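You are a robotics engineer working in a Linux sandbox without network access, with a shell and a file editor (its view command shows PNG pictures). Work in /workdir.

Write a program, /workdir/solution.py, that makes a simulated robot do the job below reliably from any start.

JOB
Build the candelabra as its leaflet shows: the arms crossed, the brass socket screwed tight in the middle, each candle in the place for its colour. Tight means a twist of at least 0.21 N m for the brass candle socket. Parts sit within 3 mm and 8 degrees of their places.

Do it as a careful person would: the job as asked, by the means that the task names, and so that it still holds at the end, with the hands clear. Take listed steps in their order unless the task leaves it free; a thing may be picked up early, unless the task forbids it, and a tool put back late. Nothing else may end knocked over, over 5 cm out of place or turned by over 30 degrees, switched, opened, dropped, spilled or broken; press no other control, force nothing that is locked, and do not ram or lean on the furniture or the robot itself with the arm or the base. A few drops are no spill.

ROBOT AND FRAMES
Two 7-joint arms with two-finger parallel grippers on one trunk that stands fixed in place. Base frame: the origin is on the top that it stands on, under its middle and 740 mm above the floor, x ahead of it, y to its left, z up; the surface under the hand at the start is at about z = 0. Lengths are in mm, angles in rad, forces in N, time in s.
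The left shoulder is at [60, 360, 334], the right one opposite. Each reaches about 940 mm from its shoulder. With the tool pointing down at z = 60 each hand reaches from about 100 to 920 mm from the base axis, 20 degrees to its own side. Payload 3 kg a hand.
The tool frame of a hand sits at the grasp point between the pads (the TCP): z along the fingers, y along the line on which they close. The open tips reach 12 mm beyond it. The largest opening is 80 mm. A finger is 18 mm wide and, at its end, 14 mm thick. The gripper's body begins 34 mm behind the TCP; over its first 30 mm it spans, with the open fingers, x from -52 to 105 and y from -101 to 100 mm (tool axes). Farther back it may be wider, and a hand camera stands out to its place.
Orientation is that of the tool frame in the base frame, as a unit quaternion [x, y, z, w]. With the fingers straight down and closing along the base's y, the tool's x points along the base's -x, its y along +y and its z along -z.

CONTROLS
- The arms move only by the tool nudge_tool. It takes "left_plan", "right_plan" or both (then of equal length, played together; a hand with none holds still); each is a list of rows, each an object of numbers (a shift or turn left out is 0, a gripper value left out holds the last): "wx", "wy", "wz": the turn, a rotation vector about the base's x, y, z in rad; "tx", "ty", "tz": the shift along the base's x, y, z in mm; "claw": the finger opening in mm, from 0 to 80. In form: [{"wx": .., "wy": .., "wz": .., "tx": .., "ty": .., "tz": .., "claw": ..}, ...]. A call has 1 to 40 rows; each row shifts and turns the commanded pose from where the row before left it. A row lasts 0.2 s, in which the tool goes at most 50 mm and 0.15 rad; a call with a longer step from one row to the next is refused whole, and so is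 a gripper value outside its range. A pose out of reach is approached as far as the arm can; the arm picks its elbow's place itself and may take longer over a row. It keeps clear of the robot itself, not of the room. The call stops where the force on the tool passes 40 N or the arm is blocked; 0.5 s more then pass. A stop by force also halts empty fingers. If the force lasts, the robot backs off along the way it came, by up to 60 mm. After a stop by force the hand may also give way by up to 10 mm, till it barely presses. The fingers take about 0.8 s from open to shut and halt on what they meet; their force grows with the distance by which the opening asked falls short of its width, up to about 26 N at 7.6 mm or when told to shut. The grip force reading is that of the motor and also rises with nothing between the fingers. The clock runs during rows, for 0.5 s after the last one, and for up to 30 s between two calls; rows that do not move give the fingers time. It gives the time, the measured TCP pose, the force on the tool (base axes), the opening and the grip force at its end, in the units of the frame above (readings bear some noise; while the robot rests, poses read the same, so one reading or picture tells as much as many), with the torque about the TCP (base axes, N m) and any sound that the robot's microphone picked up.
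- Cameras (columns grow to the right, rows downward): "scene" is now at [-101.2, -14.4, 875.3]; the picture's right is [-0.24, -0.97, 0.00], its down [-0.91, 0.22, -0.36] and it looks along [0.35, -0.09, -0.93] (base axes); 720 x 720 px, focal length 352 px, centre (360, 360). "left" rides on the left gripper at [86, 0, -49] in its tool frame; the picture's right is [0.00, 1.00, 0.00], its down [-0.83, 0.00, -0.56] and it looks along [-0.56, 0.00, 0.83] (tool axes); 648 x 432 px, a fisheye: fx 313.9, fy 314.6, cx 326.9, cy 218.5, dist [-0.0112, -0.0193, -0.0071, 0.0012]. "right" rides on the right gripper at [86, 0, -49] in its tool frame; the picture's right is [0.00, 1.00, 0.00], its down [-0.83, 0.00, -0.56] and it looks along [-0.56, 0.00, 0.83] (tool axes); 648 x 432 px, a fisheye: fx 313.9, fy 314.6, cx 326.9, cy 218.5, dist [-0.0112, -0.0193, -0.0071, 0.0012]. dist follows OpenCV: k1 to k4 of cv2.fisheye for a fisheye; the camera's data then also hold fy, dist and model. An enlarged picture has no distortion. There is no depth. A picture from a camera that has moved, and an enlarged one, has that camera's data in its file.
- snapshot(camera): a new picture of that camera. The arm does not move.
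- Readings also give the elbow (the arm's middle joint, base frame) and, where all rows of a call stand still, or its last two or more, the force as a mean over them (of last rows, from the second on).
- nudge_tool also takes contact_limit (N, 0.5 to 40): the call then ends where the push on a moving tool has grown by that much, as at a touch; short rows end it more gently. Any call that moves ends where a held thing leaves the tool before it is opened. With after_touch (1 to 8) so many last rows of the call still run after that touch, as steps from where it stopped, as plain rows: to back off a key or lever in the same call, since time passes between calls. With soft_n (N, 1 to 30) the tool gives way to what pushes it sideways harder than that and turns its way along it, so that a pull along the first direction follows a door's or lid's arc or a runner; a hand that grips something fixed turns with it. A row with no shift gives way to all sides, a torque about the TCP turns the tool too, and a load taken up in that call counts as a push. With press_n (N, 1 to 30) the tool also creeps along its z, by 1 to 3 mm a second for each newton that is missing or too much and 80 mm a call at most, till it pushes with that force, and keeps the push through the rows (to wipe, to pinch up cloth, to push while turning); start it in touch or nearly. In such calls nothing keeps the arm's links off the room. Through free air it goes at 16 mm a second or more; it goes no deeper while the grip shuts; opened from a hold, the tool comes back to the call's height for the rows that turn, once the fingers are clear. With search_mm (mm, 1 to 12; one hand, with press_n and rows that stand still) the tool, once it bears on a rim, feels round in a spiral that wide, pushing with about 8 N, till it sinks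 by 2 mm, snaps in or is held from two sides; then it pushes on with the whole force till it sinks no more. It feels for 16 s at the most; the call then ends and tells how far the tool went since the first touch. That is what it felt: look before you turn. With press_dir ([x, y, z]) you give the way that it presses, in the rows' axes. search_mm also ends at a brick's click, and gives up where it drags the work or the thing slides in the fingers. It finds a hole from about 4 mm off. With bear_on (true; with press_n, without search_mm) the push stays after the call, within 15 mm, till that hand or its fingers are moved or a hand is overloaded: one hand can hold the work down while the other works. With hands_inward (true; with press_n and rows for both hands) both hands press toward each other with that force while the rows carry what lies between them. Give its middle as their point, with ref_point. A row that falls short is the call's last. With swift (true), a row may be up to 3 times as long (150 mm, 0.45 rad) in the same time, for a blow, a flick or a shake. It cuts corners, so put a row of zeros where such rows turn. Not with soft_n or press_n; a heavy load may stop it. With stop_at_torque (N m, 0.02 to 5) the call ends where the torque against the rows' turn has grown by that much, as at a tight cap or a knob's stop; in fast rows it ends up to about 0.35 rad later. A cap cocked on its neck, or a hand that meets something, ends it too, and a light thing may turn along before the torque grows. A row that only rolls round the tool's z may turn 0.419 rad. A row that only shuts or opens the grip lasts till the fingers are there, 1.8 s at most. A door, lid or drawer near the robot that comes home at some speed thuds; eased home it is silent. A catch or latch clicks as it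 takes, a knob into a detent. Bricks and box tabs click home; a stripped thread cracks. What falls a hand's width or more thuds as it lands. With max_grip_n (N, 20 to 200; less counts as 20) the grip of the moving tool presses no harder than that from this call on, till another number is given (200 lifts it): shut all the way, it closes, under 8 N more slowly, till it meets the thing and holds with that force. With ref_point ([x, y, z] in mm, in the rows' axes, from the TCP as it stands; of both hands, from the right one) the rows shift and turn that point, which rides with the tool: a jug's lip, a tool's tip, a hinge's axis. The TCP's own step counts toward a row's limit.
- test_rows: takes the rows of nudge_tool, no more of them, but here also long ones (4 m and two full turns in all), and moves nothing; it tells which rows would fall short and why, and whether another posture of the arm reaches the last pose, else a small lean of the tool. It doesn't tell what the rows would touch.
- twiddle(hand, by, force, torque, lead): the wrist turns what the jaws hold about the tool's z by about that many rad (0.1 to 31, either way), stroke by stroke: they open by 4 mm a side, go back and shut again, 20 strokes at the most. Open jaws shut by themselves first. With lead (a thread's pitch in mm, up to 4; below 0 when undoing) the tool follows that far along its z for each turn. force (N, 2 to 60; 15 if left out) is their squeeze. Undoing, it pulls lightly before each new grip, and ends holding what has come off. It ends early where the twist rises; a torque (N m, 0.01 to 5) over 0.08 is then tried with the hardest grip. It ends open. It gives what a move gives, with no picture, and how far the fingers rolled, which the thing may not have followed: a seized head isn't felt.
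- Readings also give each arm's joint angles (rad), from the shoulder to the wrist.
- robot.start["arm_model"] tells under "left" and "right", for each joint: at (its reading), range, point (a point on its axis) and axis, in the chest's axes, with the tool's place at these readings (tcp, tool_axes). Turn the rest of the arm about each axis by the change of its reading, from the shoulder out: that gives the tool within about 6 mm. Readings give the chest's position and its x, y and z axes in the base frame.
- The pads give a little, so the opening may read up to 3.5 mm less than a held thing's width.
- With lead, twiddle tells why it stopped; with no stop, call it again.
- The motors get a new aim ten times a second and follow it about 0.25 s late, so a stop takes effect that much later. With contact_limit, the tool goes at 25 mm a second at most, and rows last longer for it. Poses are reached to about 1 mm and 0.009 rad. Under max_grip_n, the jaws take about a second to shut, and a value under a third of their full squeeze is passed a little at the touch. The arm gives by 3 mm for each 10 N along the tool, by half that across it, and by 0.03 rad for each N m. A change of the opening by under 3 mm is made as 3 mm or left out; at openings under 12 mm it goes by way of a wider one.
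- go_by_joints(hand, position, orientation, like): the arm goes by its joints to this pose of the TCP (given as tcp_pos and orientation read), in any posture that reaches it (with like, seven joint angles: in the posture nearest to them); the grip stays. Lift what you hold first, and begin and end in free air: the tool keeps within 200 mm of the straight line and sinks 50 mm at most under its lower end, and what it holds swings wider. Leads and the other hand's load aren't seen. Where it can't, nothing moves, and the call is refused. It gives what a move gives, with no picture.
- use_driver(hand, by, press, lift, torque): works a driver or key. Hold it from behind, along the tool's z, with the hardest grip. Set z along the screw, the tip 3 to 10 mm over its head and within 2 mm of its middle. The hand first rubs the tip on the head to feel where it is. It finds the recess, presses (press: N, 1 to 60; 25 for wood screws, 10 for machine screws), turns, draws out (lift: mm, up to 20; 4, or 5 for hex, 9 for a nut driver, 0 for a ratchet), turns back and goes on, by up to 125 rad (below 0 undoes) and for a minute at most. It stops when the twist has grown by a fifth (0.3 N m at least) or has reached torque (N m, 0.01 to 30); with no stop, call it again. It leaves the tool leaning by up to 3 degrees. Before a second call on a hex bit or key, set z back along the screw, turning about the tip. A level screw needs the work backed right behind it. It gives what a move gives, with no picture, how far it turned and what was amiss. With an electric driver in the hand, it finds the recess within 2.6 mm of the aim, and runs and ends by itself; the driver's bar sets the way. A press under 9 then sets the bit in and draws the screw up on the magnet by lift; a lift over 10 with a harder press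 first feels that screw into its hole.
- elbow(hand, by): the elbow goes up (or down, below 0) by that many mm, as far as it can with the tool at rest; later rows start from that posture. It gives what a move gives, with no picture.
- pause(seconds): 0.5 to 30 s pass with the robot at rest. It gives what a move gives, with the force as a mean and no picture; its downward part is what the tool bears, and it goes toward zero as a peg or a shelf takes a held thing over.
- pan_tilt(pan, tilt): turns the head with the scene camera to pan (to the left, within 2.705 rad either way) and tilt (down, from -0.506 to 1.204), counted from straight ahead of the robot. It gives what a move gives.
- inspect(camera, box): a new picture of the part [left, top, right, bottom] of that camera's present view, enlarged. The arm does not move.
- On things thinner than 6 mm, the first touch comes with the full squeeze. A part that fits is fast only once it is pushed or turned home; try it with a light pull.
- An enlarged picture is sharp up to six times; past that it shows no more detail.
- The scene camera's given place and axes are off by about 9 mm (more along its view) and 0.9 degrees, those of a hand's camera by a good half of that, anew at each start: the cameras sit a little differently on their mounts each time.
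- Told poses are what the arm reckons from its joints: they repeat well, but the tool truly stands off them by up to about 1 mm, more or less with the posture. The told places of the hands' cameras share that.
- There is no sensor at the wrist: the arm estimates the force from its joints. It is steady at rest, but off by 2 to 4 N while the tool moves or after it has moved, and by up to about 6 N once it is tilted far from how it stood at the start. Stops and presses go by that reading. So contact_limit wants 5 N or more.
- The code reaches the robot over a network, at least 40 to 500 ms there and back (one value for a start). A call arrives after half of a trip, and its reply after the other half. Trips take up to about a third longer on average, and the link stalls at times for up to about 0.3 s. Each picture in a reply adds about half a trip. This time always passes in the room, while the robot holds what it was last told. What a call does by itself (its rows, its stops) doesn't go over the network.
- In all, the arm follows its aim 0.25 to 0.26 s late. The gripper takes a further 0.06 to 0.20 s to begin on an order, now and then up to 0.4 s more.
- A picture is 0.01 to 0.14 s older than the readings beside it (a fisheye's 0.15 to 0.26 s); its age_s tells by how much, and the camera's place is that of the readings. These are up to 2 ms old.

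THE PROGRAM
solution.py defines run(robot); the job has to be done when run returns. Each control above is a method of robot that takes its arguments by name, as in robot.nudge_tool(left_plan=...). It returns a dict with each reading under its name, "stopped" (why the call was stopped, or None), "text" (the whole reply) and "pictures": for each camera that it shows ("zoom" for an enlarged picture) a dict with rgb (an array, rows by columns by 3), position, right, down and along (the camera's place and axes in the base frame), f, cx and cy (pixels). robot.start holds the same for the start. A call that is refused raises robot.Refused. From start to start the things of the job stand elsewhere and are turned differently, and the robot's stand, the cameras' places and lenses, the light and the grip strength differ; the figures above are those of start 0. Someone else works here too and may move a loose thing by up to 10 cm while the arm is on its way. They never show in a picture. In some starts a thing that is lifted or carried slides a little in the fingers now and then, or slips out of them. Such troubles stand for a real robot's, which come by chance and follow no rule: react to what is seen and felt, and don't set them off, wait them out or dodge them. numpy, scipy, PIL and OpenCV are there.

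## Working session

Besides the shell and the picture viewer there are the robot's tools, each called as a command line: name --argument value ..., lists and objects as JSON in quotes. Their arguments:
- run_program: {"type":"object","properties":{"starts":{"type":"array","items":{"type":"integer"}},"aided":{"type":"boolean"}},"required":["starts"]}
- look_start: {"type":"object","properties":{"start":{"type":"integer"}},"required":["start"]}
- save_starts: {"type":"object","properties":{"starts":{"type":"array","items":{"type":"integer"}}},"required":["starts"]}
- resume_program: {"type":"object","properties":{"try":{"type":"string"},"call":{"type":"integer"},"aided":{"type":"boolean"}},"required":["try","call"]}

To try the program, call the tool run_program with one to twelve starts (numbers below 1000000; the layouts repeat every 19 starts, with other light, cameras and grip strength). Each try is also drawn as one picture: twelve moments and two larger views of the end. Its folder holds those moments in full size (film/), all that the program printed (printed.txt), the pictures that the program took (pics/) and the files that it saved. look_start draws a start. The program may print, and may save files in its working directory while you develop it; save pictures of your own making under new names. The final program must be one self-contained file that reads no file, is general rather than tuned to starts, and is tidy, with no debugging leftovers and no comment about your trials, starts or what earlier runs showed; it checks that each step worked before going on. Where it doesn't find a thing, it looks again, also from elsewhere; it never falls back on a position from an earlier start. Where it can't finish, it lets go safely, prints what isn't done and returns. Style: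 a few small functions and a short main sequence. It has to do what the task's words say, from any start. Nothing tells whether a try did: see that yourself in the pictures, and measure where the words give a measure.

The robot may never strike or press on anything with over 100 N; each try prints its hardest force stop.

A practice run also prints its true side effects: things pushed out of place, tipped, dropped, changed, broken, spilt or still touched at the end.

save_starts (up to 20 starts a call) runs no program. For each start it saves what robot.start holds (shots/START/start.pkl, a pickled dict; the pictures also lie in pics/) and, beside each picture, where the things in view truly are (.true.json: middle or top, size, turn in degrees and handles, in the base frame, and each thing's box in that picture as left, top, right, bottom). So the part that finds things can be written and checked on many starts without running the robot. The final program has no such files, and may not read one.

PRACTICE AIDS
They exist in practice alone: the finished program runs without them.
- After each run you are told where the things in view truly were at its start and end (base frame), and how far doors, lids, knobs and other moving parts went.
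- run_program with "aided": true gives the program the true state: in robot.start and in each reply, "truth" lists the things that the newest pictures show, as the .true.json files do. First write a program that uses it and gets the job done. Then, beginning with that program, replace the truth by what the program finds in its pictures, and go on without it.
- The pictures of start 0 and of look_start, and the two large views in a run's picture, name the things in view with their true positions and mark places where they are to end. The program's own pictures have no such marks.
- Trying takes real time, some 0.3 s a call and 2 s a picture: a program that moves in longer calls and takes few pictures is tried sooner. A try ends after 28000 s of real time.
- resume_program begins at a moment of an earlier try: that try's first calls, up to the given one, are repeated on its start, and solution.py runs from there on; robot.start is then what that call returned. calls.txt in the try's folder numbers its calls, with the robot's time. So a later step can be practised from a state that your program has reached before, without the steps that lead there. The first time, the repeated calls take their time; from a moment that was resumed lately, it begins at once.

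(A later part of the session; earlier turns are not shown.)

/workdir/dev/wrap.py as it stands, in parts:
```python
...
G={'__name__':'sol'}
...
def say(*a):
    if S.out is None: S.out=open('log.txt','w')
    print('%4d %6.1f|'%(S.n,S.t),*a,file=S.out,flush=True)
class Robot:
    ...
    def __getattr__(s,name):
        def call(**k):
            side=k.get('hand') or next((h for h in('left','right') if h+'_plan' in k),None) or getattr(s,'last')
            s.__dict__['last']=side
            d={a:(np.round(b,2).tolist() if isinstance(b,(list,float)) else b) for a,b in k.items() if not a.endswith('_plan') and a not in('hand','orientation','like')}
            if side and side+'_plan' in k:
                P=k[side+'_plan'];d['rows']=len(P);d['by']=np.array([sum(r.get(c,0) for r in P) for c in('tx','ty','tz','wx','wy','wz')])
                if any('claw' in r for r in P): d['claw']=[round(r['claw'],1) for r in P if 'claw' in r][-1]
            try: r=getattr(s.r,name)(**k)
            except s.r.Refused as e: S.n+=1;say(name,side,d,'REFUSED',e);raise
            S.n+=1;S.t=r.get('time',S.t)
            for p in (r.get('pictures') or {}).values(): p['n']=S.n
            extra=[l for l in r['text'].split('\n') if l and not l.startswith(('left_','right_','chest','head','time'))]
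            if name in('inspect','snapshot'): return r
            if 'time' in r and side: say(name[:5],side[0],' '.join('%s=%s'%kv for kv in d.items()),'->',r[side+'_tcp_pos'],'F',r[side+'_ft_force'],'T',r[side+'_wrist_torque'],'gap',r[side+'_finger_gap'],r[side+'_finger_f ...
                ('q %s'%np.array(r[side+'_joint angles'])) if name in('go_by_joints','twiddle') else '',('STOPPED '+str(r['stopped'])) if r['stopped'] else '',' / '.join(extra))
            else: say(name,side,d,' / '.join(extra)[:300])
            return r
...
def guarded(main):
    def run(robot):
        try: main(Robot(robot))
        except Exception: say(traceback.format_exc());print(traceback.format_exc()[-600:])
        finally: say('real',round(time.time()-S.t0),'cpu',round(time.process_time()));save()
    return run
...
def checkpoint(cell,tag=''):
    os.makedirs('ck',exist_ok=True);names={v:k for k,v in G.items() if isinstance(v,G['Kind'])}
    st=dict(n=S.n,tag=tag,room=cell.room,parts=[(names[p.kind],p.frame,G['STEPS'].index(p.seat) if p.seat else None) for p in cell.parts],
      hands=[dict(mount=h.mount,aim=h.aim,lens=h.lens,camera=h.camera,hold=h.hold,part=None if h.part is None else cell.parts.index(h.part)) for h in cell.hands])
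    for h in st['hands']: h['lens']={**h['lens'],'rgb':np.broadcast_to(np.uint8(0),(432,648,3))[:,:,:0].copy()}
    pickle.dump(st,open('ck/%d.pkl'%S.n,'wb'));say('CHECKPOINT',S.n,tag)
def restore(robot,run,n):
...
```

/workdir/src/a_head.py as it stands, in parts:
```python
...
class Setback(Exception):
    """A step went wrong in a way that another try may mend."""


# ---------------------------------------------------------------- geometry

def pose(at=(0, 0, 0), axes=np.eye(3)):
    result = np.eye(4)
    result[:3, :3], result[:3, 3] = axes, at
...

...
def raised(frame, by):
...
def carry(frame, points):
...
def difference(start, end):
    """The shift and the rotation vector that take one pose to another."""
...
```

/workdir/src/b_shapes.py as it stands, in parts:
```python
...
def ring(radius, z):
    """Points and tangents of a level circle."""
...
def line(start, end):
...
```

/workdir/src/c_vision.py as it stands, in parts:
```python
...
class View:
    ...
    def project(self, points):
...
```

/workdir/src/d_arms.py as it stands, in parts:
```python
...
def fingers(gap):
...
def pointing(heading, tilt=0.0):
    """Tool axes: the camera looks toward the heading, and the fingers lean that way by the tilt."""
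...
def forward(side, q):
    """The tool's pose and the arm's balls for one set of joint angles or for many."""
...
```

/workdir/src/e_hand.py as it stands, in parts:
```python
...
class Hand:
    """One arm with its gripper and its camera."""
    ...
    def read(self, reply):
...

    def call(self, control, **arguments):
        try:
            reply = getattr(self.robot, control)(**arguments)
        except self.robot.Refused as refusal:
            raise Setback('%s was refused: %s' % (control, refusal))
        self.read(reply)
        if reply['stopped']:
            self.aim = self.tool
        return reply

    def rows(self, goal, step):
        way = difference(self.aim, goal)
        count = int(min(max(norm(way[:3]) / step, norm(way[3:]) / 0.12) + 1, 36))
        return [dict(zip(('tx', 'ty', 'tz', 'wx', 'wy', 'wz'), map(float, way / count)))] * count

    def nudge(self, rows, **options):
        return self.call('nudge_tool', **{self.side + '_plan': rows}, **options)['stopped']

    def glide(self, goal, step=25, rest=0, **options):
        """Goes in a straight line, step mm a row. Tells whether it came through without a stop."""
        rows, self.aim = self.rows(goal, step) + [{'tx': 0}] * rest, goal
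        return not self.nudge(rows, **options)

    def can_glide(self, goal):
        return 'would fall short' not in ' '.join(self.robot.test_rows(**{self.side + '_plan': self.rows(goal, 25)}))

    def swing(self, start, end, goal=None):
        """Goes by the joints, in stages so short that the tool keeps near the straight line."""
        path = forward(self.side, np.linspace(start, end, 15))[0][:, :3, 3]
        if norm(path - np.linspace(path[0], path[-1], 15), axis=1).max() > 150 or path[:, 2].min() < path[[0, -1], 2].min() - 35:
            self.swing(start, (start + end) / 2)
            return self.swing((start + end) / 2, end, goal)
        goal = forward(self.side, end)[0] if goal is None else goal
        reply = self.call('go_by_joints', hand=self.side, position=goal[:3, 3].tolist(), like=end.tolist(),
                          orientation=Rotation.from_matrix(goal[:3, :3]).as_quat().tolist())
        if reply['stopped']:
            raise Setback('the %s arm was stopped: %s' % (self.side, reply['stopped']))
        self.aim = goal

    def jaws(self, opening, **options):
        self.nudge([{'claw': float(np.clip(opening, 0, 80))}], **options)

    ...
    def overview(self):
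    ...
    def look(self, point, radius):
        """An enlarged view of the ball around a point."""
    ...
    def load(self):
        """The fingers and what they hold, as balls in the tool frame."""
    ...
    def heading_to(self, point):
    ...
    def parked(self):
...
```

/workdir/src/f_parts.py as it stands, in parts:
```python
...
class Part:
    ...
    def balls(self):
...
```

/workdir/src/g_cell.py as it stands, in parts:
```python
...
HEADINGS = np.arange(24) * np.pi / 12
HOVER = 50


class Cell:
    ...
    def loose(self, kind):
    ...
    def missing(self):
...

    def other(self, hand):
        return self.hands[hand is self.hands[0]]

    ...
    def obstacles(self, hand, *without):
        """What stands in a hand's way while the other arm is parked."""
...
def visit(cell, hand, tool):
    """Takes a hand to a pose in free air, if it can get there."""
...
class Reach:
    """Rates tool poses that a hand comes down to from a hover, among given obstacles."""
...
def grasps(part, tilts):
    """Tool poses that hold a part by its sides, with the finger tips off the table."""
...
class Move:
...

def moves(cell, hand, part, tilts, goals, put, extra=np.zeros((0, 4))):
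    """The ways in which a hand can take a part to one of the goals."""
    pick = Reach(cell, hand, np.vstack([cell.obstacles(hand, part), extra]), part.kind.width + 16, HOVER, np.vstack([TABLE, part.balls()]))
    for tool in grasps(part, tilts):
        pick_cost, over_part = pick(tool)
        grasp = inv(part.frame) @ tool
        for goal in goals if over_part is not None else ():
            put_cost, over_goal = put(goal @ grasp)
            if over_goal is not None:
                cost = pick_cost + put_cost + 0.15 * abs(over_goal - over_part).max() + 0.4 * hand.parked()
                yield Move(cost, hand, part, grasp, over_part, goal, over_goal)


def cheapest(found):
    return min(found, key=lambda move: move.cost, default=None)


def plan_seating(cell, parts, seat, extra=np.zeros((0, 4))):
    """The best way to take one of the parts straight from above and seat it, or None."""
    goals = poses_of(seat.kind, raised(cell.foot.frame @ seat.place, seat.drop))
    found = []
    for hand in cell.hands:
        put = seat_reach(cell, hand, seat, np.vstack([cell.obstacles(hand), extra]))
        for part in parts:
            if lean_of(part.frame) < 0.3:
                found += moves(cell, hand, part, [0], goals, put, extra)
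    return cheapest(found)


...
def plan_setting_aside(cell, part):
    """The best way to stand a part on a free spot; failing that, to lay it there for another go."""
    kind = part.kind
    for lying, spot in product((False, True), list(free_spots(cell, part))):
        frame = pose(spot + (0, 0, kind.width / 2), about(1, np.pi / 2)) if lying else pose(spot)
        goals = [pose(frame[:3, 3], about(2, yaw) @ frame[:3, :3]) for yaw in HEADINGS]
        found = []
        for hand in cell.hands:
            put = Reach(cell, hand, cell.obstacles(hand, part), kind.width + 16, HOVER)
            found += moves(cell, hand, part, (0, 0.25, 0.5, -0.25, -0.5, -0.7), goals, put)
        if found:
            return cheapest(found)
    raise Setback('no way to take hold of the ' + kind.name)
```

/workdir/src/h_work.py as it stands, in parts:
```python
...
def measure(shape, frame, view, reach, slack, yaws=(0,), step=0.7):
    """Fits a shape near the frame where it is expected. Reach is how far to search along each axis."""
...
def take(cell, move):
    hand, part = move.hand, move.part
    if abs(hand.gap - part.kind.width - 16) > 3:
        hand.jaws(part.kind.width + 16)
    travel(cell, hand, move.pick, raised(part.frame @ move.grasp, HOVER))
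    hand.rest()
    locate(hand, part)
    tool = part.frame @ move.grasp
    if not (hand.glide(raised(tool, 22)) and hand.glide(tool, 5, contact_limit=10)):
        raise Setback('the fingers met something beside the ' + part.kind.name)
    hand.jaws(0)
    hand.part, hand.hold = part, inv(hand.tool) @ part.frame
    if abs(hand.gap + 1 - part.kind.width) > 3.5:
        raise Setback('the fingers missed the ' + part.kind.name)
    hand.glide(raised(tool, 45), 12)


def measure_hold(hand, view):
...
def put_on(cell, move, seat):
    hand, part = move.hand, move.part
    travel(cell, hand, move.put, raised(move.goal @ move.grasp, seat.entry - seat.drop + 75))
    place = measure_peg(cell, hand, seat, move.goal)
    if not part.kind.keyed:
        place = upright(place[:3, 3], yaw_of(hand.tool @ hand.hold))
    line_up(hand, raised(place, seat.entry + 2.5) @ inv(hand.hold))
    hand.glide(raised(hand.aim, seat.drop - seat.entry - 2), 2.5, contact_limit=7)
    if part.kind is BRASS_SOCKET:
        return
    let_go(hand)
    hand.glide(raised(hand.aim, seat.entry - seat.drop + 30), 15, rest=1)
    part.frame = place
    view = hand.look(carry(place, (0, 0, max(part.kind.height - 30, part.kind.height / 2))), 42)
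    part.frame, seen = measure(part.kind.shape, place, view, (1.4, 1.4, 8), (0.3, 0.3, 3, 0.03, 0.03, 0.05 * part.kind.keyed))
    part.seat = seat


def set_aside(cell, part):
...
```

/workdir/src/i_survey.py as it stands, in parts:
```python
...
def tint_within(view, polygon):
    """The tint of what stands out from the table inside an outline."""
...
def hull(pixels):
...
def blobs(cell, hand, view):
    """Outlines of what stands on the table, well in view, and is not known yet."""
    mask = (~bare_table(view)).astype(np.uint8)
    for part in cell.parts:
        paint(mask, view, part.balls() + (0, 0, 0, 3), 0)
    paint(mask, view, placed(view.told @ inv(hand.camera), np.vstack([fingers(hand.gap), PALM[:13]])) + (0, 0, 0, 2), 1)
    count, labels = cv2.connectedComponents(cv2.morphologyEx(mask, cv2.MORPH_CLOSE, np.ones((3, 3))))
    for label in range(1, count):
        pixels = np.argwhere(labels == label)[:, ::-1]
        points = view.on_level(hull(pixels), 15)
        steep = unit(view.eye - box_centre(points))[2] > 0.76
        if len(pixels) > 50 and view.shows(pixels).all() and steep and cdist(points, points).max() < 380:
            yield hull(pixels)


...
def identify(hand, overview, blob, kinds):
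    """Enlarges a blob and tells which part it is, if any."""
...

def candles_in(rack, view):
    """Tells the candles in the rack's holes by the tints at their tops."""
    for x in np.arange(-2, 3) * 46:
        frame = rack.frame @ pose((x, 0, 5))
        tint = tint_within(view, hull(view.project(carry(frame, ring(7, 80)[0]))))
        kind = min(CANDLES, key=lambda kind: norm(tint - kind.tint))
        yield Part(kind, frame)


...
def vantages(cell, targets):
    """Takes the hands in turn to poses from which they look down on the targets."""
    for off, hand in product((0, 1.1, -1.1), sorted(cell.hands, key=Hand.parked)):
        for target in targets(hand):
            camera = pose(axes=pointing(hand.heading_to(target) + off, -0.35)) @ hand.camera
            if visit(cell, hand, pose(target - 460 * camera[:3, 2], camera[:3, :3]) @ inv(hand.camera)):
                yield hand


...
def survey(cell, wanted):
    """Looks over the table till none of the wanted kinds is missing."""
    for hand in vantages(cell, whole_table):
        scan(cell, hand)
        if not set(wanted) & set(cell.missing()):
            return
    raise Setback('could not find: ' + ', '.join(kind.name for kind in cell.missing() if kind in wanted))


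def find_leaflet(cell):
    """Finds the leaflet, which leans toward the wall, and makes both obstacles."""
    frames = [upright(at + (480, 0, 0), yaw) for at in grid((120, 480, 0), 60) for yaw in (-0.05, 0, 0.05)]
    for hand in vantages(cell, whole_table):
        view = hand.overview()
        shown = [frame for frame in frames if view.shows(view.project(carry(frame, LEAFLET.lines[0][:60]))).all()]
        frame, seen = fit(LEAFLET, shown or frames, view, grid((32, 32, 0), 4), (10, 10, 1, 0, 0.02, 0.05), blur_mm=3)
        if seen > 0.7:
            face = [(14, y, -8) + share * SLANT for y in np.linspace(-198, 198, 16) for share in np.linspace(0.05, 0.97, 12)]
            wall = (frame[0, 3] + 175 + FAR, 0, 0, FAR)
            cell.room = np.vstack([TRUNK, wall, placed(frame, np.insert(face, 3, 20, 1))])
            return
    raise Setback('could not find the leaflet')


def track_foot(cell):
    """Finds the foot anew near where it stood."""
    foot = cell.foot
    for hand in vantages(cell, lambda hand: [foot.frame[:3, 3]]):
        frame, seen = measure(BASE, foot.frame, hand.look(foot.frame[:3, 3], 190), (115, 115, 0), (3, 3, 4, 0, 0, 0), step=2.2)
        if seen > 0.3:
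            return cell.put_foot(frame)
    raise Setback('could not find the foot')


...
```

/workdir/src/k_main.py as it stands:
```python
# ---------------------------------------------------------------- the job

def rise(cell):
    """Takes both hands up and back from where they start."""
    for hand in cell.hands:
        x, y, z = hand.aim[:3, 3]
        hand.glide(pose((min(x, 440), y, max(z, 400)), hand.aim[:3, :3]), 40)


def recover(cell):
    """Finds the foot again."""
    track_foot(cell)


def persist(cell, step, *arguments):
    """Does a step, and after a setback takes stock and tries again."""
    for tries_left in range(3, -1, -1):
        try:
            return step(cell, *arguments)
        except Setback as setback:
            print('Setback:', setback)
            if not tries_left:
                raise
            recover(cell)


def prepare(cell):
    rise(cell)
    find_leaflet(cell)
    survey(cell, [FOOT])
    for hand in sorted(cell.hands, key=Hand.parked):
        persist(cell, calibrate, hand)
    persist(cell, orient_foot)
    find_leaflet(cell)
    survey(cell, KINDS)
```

View /workdir/dev/a.png

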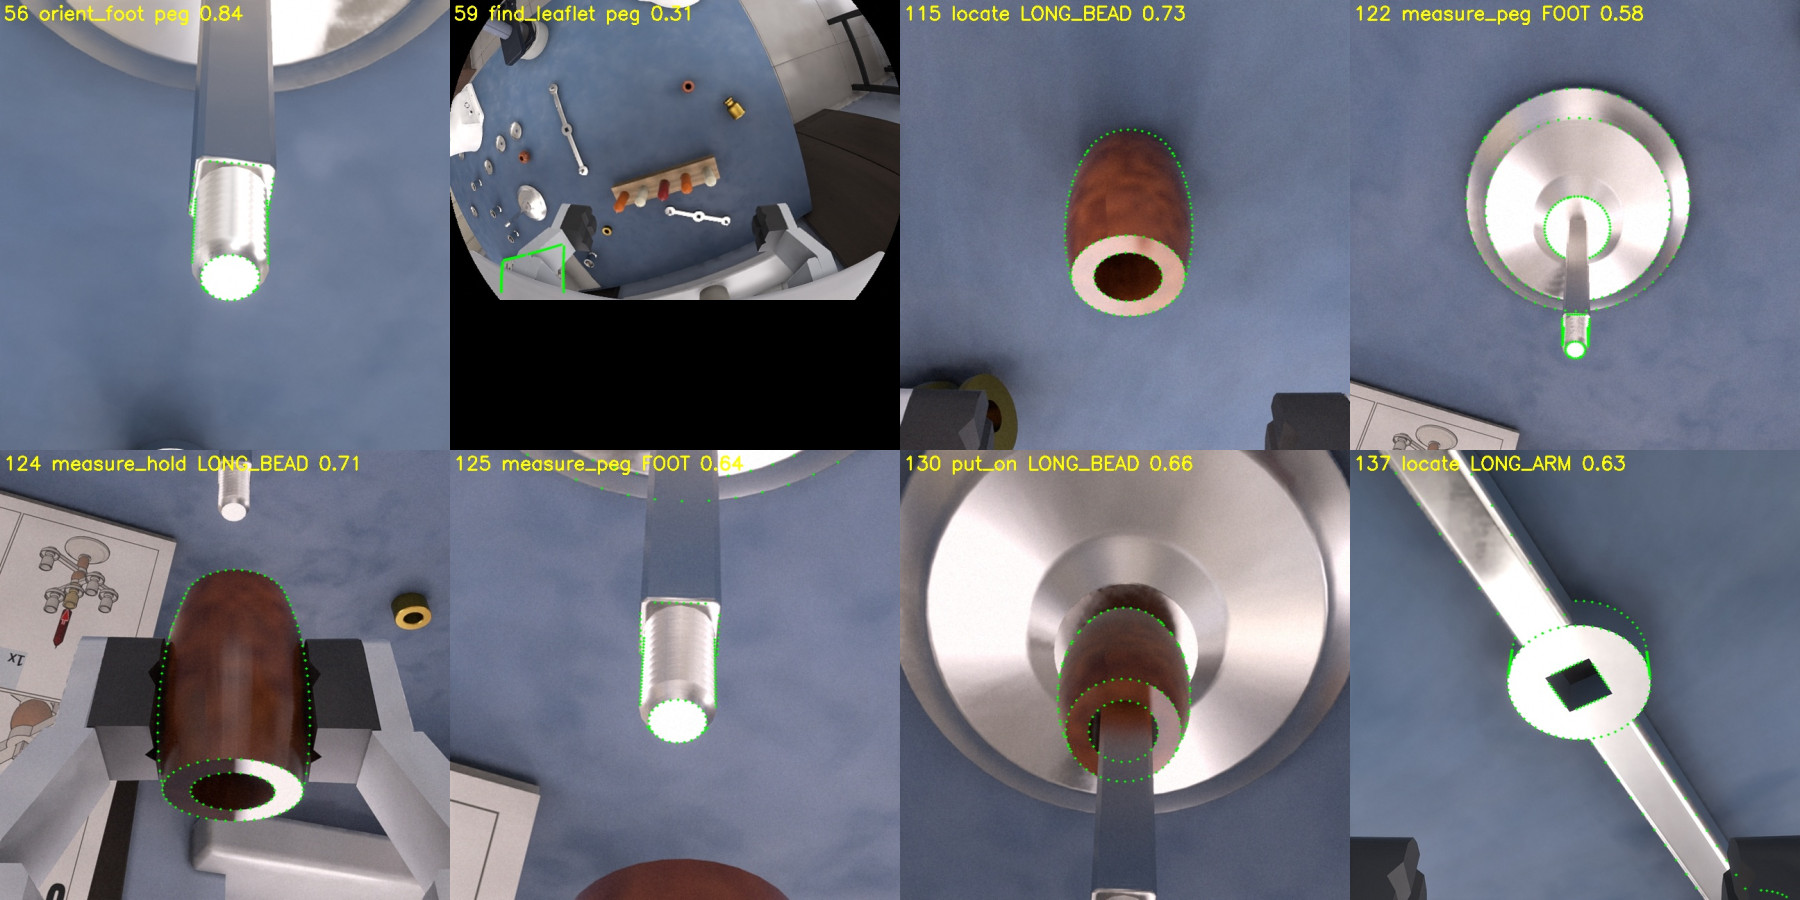

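```bash
cd /workdir; python - <<'E'
p='src/e_hand.py';s=open(p).read()
a=s.index("    def call(");b=s.index("    def jaws(")
s=s[:a]+'''    def call(self, control, **arguments):
        try:
            reply = getattr(self.robot, control)(**arguments)
        except self.robot.Refused as refusal:
            raise Refusal('%s was refused: %s' % (control, refusal))
        self.read(reply)
        if reply['stopped']:
            self.aim = self.tool
        if self.part and self.gap < self.part.kind.width - 9:
            name, self.part = self.part.kind.name, None
            raise Setback('the %s slipped out of the fingers' % name)
        return reply

    def nudge(self, rows, **options):
        return self.call('nudge_tool', **{self.side + '_plan': rows}, **options)['stopped']

    def follow(self, poses, step=25, rest=0, **options):
        """Goes straight from pose to pose, step mm a row. Tells whether it came through without a stop."""
        rows = []
        for goal in poses:
            way, self.aim = difference(self.aim, goal), goal
            count = int(min(max(norm(way[:3]) / step, norm(way[3:]) / 0.12) + 1, 36))
            rows += [dict(zip(('tx', 'ty', 'tz', 'wx', 'wy', 'wz'), map(float, way / count)))] * count
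        rows += [{'tx': 0}] * rest
        return not any(self.nudge(rows[n:n + 40], **options) for n in range(0, len(rows), 40))

    def glide(self, goal, step=25, rest=0, **options):
        return self.follow([goal], step, rest, **options)

    def swing(self, start, end, goal=None):
        """Goes by the joints, in stages so short that the tool keeps near the straight line."""
        poses = forward(self.side, np.linspace(start, end, 15))[0]
        path, goal = poses[:, :3, 3], poses[-1] if goal is None else goal
        if norm(path - np.linspace(path[0], path[-1], 15), axis=1).max() > 150 or path[:, 2].min() < path[[0, -1], 2].min() - 35:
            self.swing(start, (start + end) / 2)
            return self.swing((start + end) / 2, end, goal)
        try:
            through = not self.call('go_by_joints', hand=self.side, position=goal[:3, 3].tolist(), like=end.tolist(),
                                    orientation=Rotation.from_matrix(goal[:3, :3]).as_quat().tolist())['stopped']
        except Refusal:
            through = self.follow([*poses[2:-1:2], goal], 35)
        if not through or norm(self.tool - goal) > 10:
            self.aim = self.tool
            raise Setback('the %s arm did not get through' % self.side)
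        self.aim = goal

'''+s[b:]
open(p,'w').write(s)
p='src/a_head.py';s=open(p).read()
s=s.replace('''may mend."""
''','''may mend."""


class Refusal(Setback):
    """The robot would not carry out a call."""
''')
open(p,'w').write(s)

p='src/g_cell.py';s=open(p).read()
a=s.index("def moves(");b=s.index("def cheapest")
s=s[:a]+'''def picks(cell, hand, part, tilts, extra=NOTHING):
    """The ways in which a hand can get hold of a part: cost, grasp and the posture over it."""
    if hand.part is part:
        return [(0, inv(hand.hold), hand.joints)]
    if hand.part or cell.other(hand).part:
        return []
    reach = Reach(cell, hand, np.vstack([cell.obstacles(hand, part), extra]), part.kind.width + 16, HOVER, np.vstack([TABLE, part.balls()]))
    rated = [(*reach(tool), inv(part.frame) @ tool) for tool in grasps(part, tilts)]
    return [(cost + 0.4 * hand.parked(), grasp, over) for cost, over, grasp in rated if over is not None]


def moves(part, ways, goals, put):
    """The moves that join one of the ways to pick a part with one of its goals."""
    for (pick_cost, grasp, over_part), goal in product(ways, goals):
        put_cost, over_goal = put(goal @ grasp)
        if over_goal is not None:
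            yield Move(pick_cost + put_cost + 0.15 * abs(over_goal - over_part).max(), put.hand, part, grasp, over_part, goal, over_goal)


'''+s[b:]
s=s.replace("def plan_seating(cell, parts, seat, extra=np.zeros((0, 4))):","def plan_seating(cell, parts, seat, extra=NOTHING):").replace("found += moves(cell, hand, part, [0], goals, put, extra)","found += moves(part, picks(cell, hand, part, [0], extra), goals, put)")
s=s.replace('''    kind = part.kind
    for lying, spot''','''    kind = part.kind
    ways = {hand: picks(cell, hand, part, (0, 0.25, 0.5, -0.25, -0.5, -0.7)) for hand in cell.hands}
    for lying, spot''').replace('''            put = Reach(cell, hand, cell.obstacles(hand, part), kind.width + 16, HOVER)
            found += moves(cell, hand, part, (0, 0.25, 0.5, -0.25, -0.5, -0.7), goals, put)''','''            found += moves(part, ways[hand], goals, Reach(cell, hand, cell.obstacles(hand, part), kind.width + 16, HOVER))''')
s=s.replace("HOVER = 50\n","HOVER = 50\nNOTHING = np.zeros((0, 4))\n")
open(p,'w').write(s)

p='src/h_work.py';s=open(p).read()
s=s.replace('''    hand, part = move.hand, move.part
    if abs(hand.gap''','''    hand, part = move.hand, move.part
    if hand.part:
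        return
    if abs(hand.gap''')
s=s.replace('''    hand.part, hand.hold = part, inv(hand.tool) @ part.frame
    if abs(hand.gap + 1 - part.kind.width) > 3.5:
        raise Setback('the fingers missed the ' + part.kind.name)
''','''    if abs(hand.gap + 1 - part.kind.width) > 3.5:
        hand.jaws(part.kind.width + 16)
        raise Setback('the fingers missed the ' + part.kind.name)
    hand.part, hand.hold = part, inv(hand.tool) @ part.frame
''')
s=s.replace('''    if part.kind is BRASS_SOCKET:
        return
''','''    if part.kind is BRASS_SOCKET:
        return place
''')
open(p,'w').write(s)

p='src/i_survey.py';s=open(p).read()
a=s.index("def candles_in");b=s.index("def find_leaflet")
s=s[:a]+'''def candles_in(hand, overview, rack):
    """Finds the candles in the rack's holes and tells them by the tints at their tops."""
    view = hand.look(carry(rack.frame, (0, 0, 50)), 135)
    for x in np.arange(-2, 3) * 46:
        frame, seen = measure(TAPER, rack.frame @ pose((x, 0, 5)), view, (2, 2, 0), (1, 1, 0.5, 0, 0, 0))
        tint = tint_within(overview, hull(overview.project(carry(frame, ring(7, 80)[0]))))
        kind = min(CANDLES, key=lambda kind: norm(tint - kind.tint))
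        if seen > 0.2 and norm(tint - kind.tint) < 0.1:
            yield Part(kind, frame)


def scan(cell, hand, kinds):
    """Adds the parts of these kinds that the hand's camera shows and that are still missing."""
    view = hand.overview()
    for blob in list(blobs(cell, hand, view)):
        found = identify(hand, view, blob, kinds)
        for part in [found, *candles_in(hand, view, found)] if found and found.kind is RACK else [found]:
            if part and part.kind in cell.missing():
                cell.parts.append(part)


def vantages(cell, hands, targets):
    """Takes the hands in turn to poses from which they look down on the targets."""
    for off, hand in product((0, 1.1, -1.1), hands):
        for target in targets(hand):
            camera = pose(axes=pointing(hand.heading_to(target) + off, -0.35)) @ hand.camera
            if visit(cell, hand, pose(target - 460 * camera[:3, 2], camera[:3, :3]) @ inv(hand.camera)):
                yield hand


def whole_table(hand):
    return np.array([(400, 200, 0), (330, 500, 0), (180, 130, 0)]) * (1, SIDES[hand.side], 1)


def survey(cell, kinds):
    """Looks over the table till no part of these kinds is missing."""
    for hand in vantages(cell, cell.ready_first(), whole_table):
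        scan(cell, hand, kinds)
        if not set(kinds) & set(cell.missing()):
            return
    raise Setback('could not find: ' + ', '.join(kind.name for kind in cell.missing() if kind in kinds))


'''+s[b:]
s=s.replace("for hand in vantages(cell, whole_table):\n        view = hand.overview()","for hand in vantages(cell, cell.hands, whole_table):\n        view = hand.overview()")
s=s.replace("vantages(cell, lambda hand:","vantages(cell, cell.ready_first(), lambda hand:").replace("sorted(cell.hands, key=Hand.parked)","cell.ready_first()")
s=s.replace("np.vstack([fingers(hand.gap), PALM[:13]])","np.vstack([hand.load(), PALM[:13]])")
open(p,'w').write(s)
p='src/g_cell.py';s=open(p).read()
s=s.replace('''    def other(self, hand):''','''    def ready_first(self):
        return sorted(self.hands, key=Hand.parked)

    def other(self, hand):''')
open(p,'w').write(s)

open('src/k_main.py','w').write('''# ---------------------------------------------------------------- the job

def rise(cell):
    """Takes both hands up and back from where they start."""
    for hand in cell.hands:
        x, y, z = hand.aim[:3, 3]
        hand.glide(pose((min(x, 440), y, max(z, 400)), hand.aim[:3, :3]), 40)


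def recover(cell):
    """Lifts the hands clear, puts down what they hold and forgets where the loose parts were."""
    cell.setbacks += 1
    for hand in cell.hands:
        if hand.tool[2, 3] < 220:
            hand.glide(raised(hand.tool, 45), 12)
    track_foot(cell)
    for hand in cell.hands:
        if hand.part:
            set_aside(cell, hand.part)
    cell.parts = [part for part in cell.parts if part.seat or part.kind is FOOT]


def persist(cell, step, *arguments):
    """Does a step, and after a setback takes stock and tries again."""
    cell.setbacks = 0
    for attempt in range(5):
        try:
            if attempt:
                recover(cell)
            return step(cell, *arguments)
        except Setback as setback:
            print('Setback:', setback)
    raise Setback('gave up after five tries')


def prepare(cell):
    rise(cell)
    find_leaflet(cell)
    survey(cell, [FOOT])
    for hand in reversed(cell.hands):
        persist(cell, calibrate, hand)
    persist(cell, orient_foot)
    find_leaflet(cell)


def fill(cell, seat):
    """Puts a part in its seat; one that lies or stands awkwardly is first stood on a free spot."""
    if cell.missing():
        survey(cell, KINDS)
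    for _ in range(3):
        move = plan_seating(cell, cell.loose(seat.kind), seat)
        if move:
            take(cell, move)
            return put_on(cell, move, seat)
        set_aside(cell, cell.loose(seat.kind)[0])
    raise Setback('no way to bring the %s to its place' % seat.kind.name)
''')
p='dev/wrap.py';s=open(p).read()
s=s.replace("if l and not l.startswith(('left_','right_','chest','head','time'))]","if l and not l.startswith(('left_','right_','chest','head','time','left joints allow','right joints allow'))]")
s=s.replace("            if name in('inspect','snapshot'): return r","            if name in('inspect','snapshot') or name=='pause' and k['seconds']<1: return r")
s+='''
def _tw(view,polygon,f=G['tint_within']):
    t=f(view,polygon)
    if sys._getframe(1).f_code.co_name=='candles_in': say('   tint',t)
    return t
G['tint_within']=_tw
'''
open(p,'w').write(s)
E
cat > solution.py <<'E'
import sys; sys.path.insert(0,'/workdir/dev')
import wrap; from wrap import say,keep,draw,describe,checkpoint,restore
globals().update({k:v for k,v in wrap.G.items() if not k.startswith('__')})
def main(robot):
    cell=restore(robot,'012_start0',130)
    for seat in STEPS[1:7]:
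        checkpoint(cell,seat.kind.name)
        persist(cell,fill,seat)
    checkpoint(cell,'screw')
run=wrap.guarded(main)
E
python -c "import solution"; sed -n '128,132p' runs/012_start0/calls.txt | cut -c1-120
```

```text
128 172.9 s nudge_tool
129 174.8 s nudge_tool
130 174.9 s inspect
131 176.3 s nudge_tool
132 178.2 s go_by_joints
```

resume_program --try "runs/012_start0" --call 130

```text
start 0: the program ran to its end; ended at 660 s after 373 calls; force stops 0; side effects: cb cup0 is still touched; picture: runs/013_start0/film.png
truly, at the start (base frame, mm): candelabra foot middle [365.0, -228.0, 67.0], turned -72.0 degrees; long wooden bead middle [294.0, 277.0, 17.0], turned -40.0 degrees; long candle arm middle [254.0, 0.0, 13.0], turned -6.0 degrees; round wooden bead middle [251.0, -154.0, 13.0], turned 72.0 degrees; short candle arm middle [567.0, 180.0, 13.0], turned -128.0 degrees; brass collar middle [514.0, -45.0, 6.0], turned -167.0 degrees; drip pan middle [179.0, -148.0, 5.0], turned 23.0 degrees; drip pan middle [204.0, -335.0, 5.0], turned 81.0 degrees; silver candle socket middle [576.0, -143.0, 20.0], turned 11.0 degrees; drip pan middle [285.0, -600.0, 5.0], turned 72.0 degrees; silver candle socket middle [429.0, -392.0, 20.0], turned -42.0 degrees; silver candle socket middle [331.0, -403.0, 20.0], turned 121.0 degrees; drip pan middle [177.0, -228.0, 5.0], turned -89.0 degrees; red dinner candle middle [452.0, 149.0, 50.0], turned -97.0 degrees; cream dinner candle middle [464.0, 240.0, 50.0], turned -97.0 degrees; cream dinner candle middle [446.0, 104.0, 50.0], turned -97.0 degrees
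truly, at the end (base frame, mm): candelabra foot middle [365.0, -228.0, 67.0], turned -72.0 degrees; long wooden bead middle [366.0, -228.0, 47.0], turned -97.0 degrees; long candle arm middle [365.0, -228.0, 76.0], turned -159.0 degrees; round wooden bead middle [366.0, -228.0, 86.0], turned 109.0 degrees; short candle arm middle [365.0, -228.0, 111.0], turned 109.0 degrees; brass collar middle [365.0, -228.0, 114.0], turned 132.0 degrees; drip pan middle [365.0, -229.0, 124.0], turned 29.0 degrees; drip pan middle [204.0, -335.0, 5.0], turned 81.0 degrees; silver candle socket middle [576.0, -143.0, 20.0], turned 11.0 degrees; drip pan middle [285.0, -600.0, 5.0], turned 72.0 degrees; silver candle socket middle [429.0, -392.0, 20.0], turned -42.0 degrees; drip pan middle [86.0, -488.0, 5.0], turned 18.0 degrees; silver candle socket middle [331.0, -403.0, 20.0], turned 121.0 degrees; drip pan middle [177.0, -228.0, 5.0], turned -89.0 degrees; silver candle socket middle [220.0, -441.0, 20.0], turned 13.0 degrees; red dinner candle middle [452.0, 149.0, 50.0], turned -97.0 degrees
Setback: the long arm slipped out of the fingers
Setback: the place for the long arm is not where it was
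Setback: the brass socket is not where it was
```

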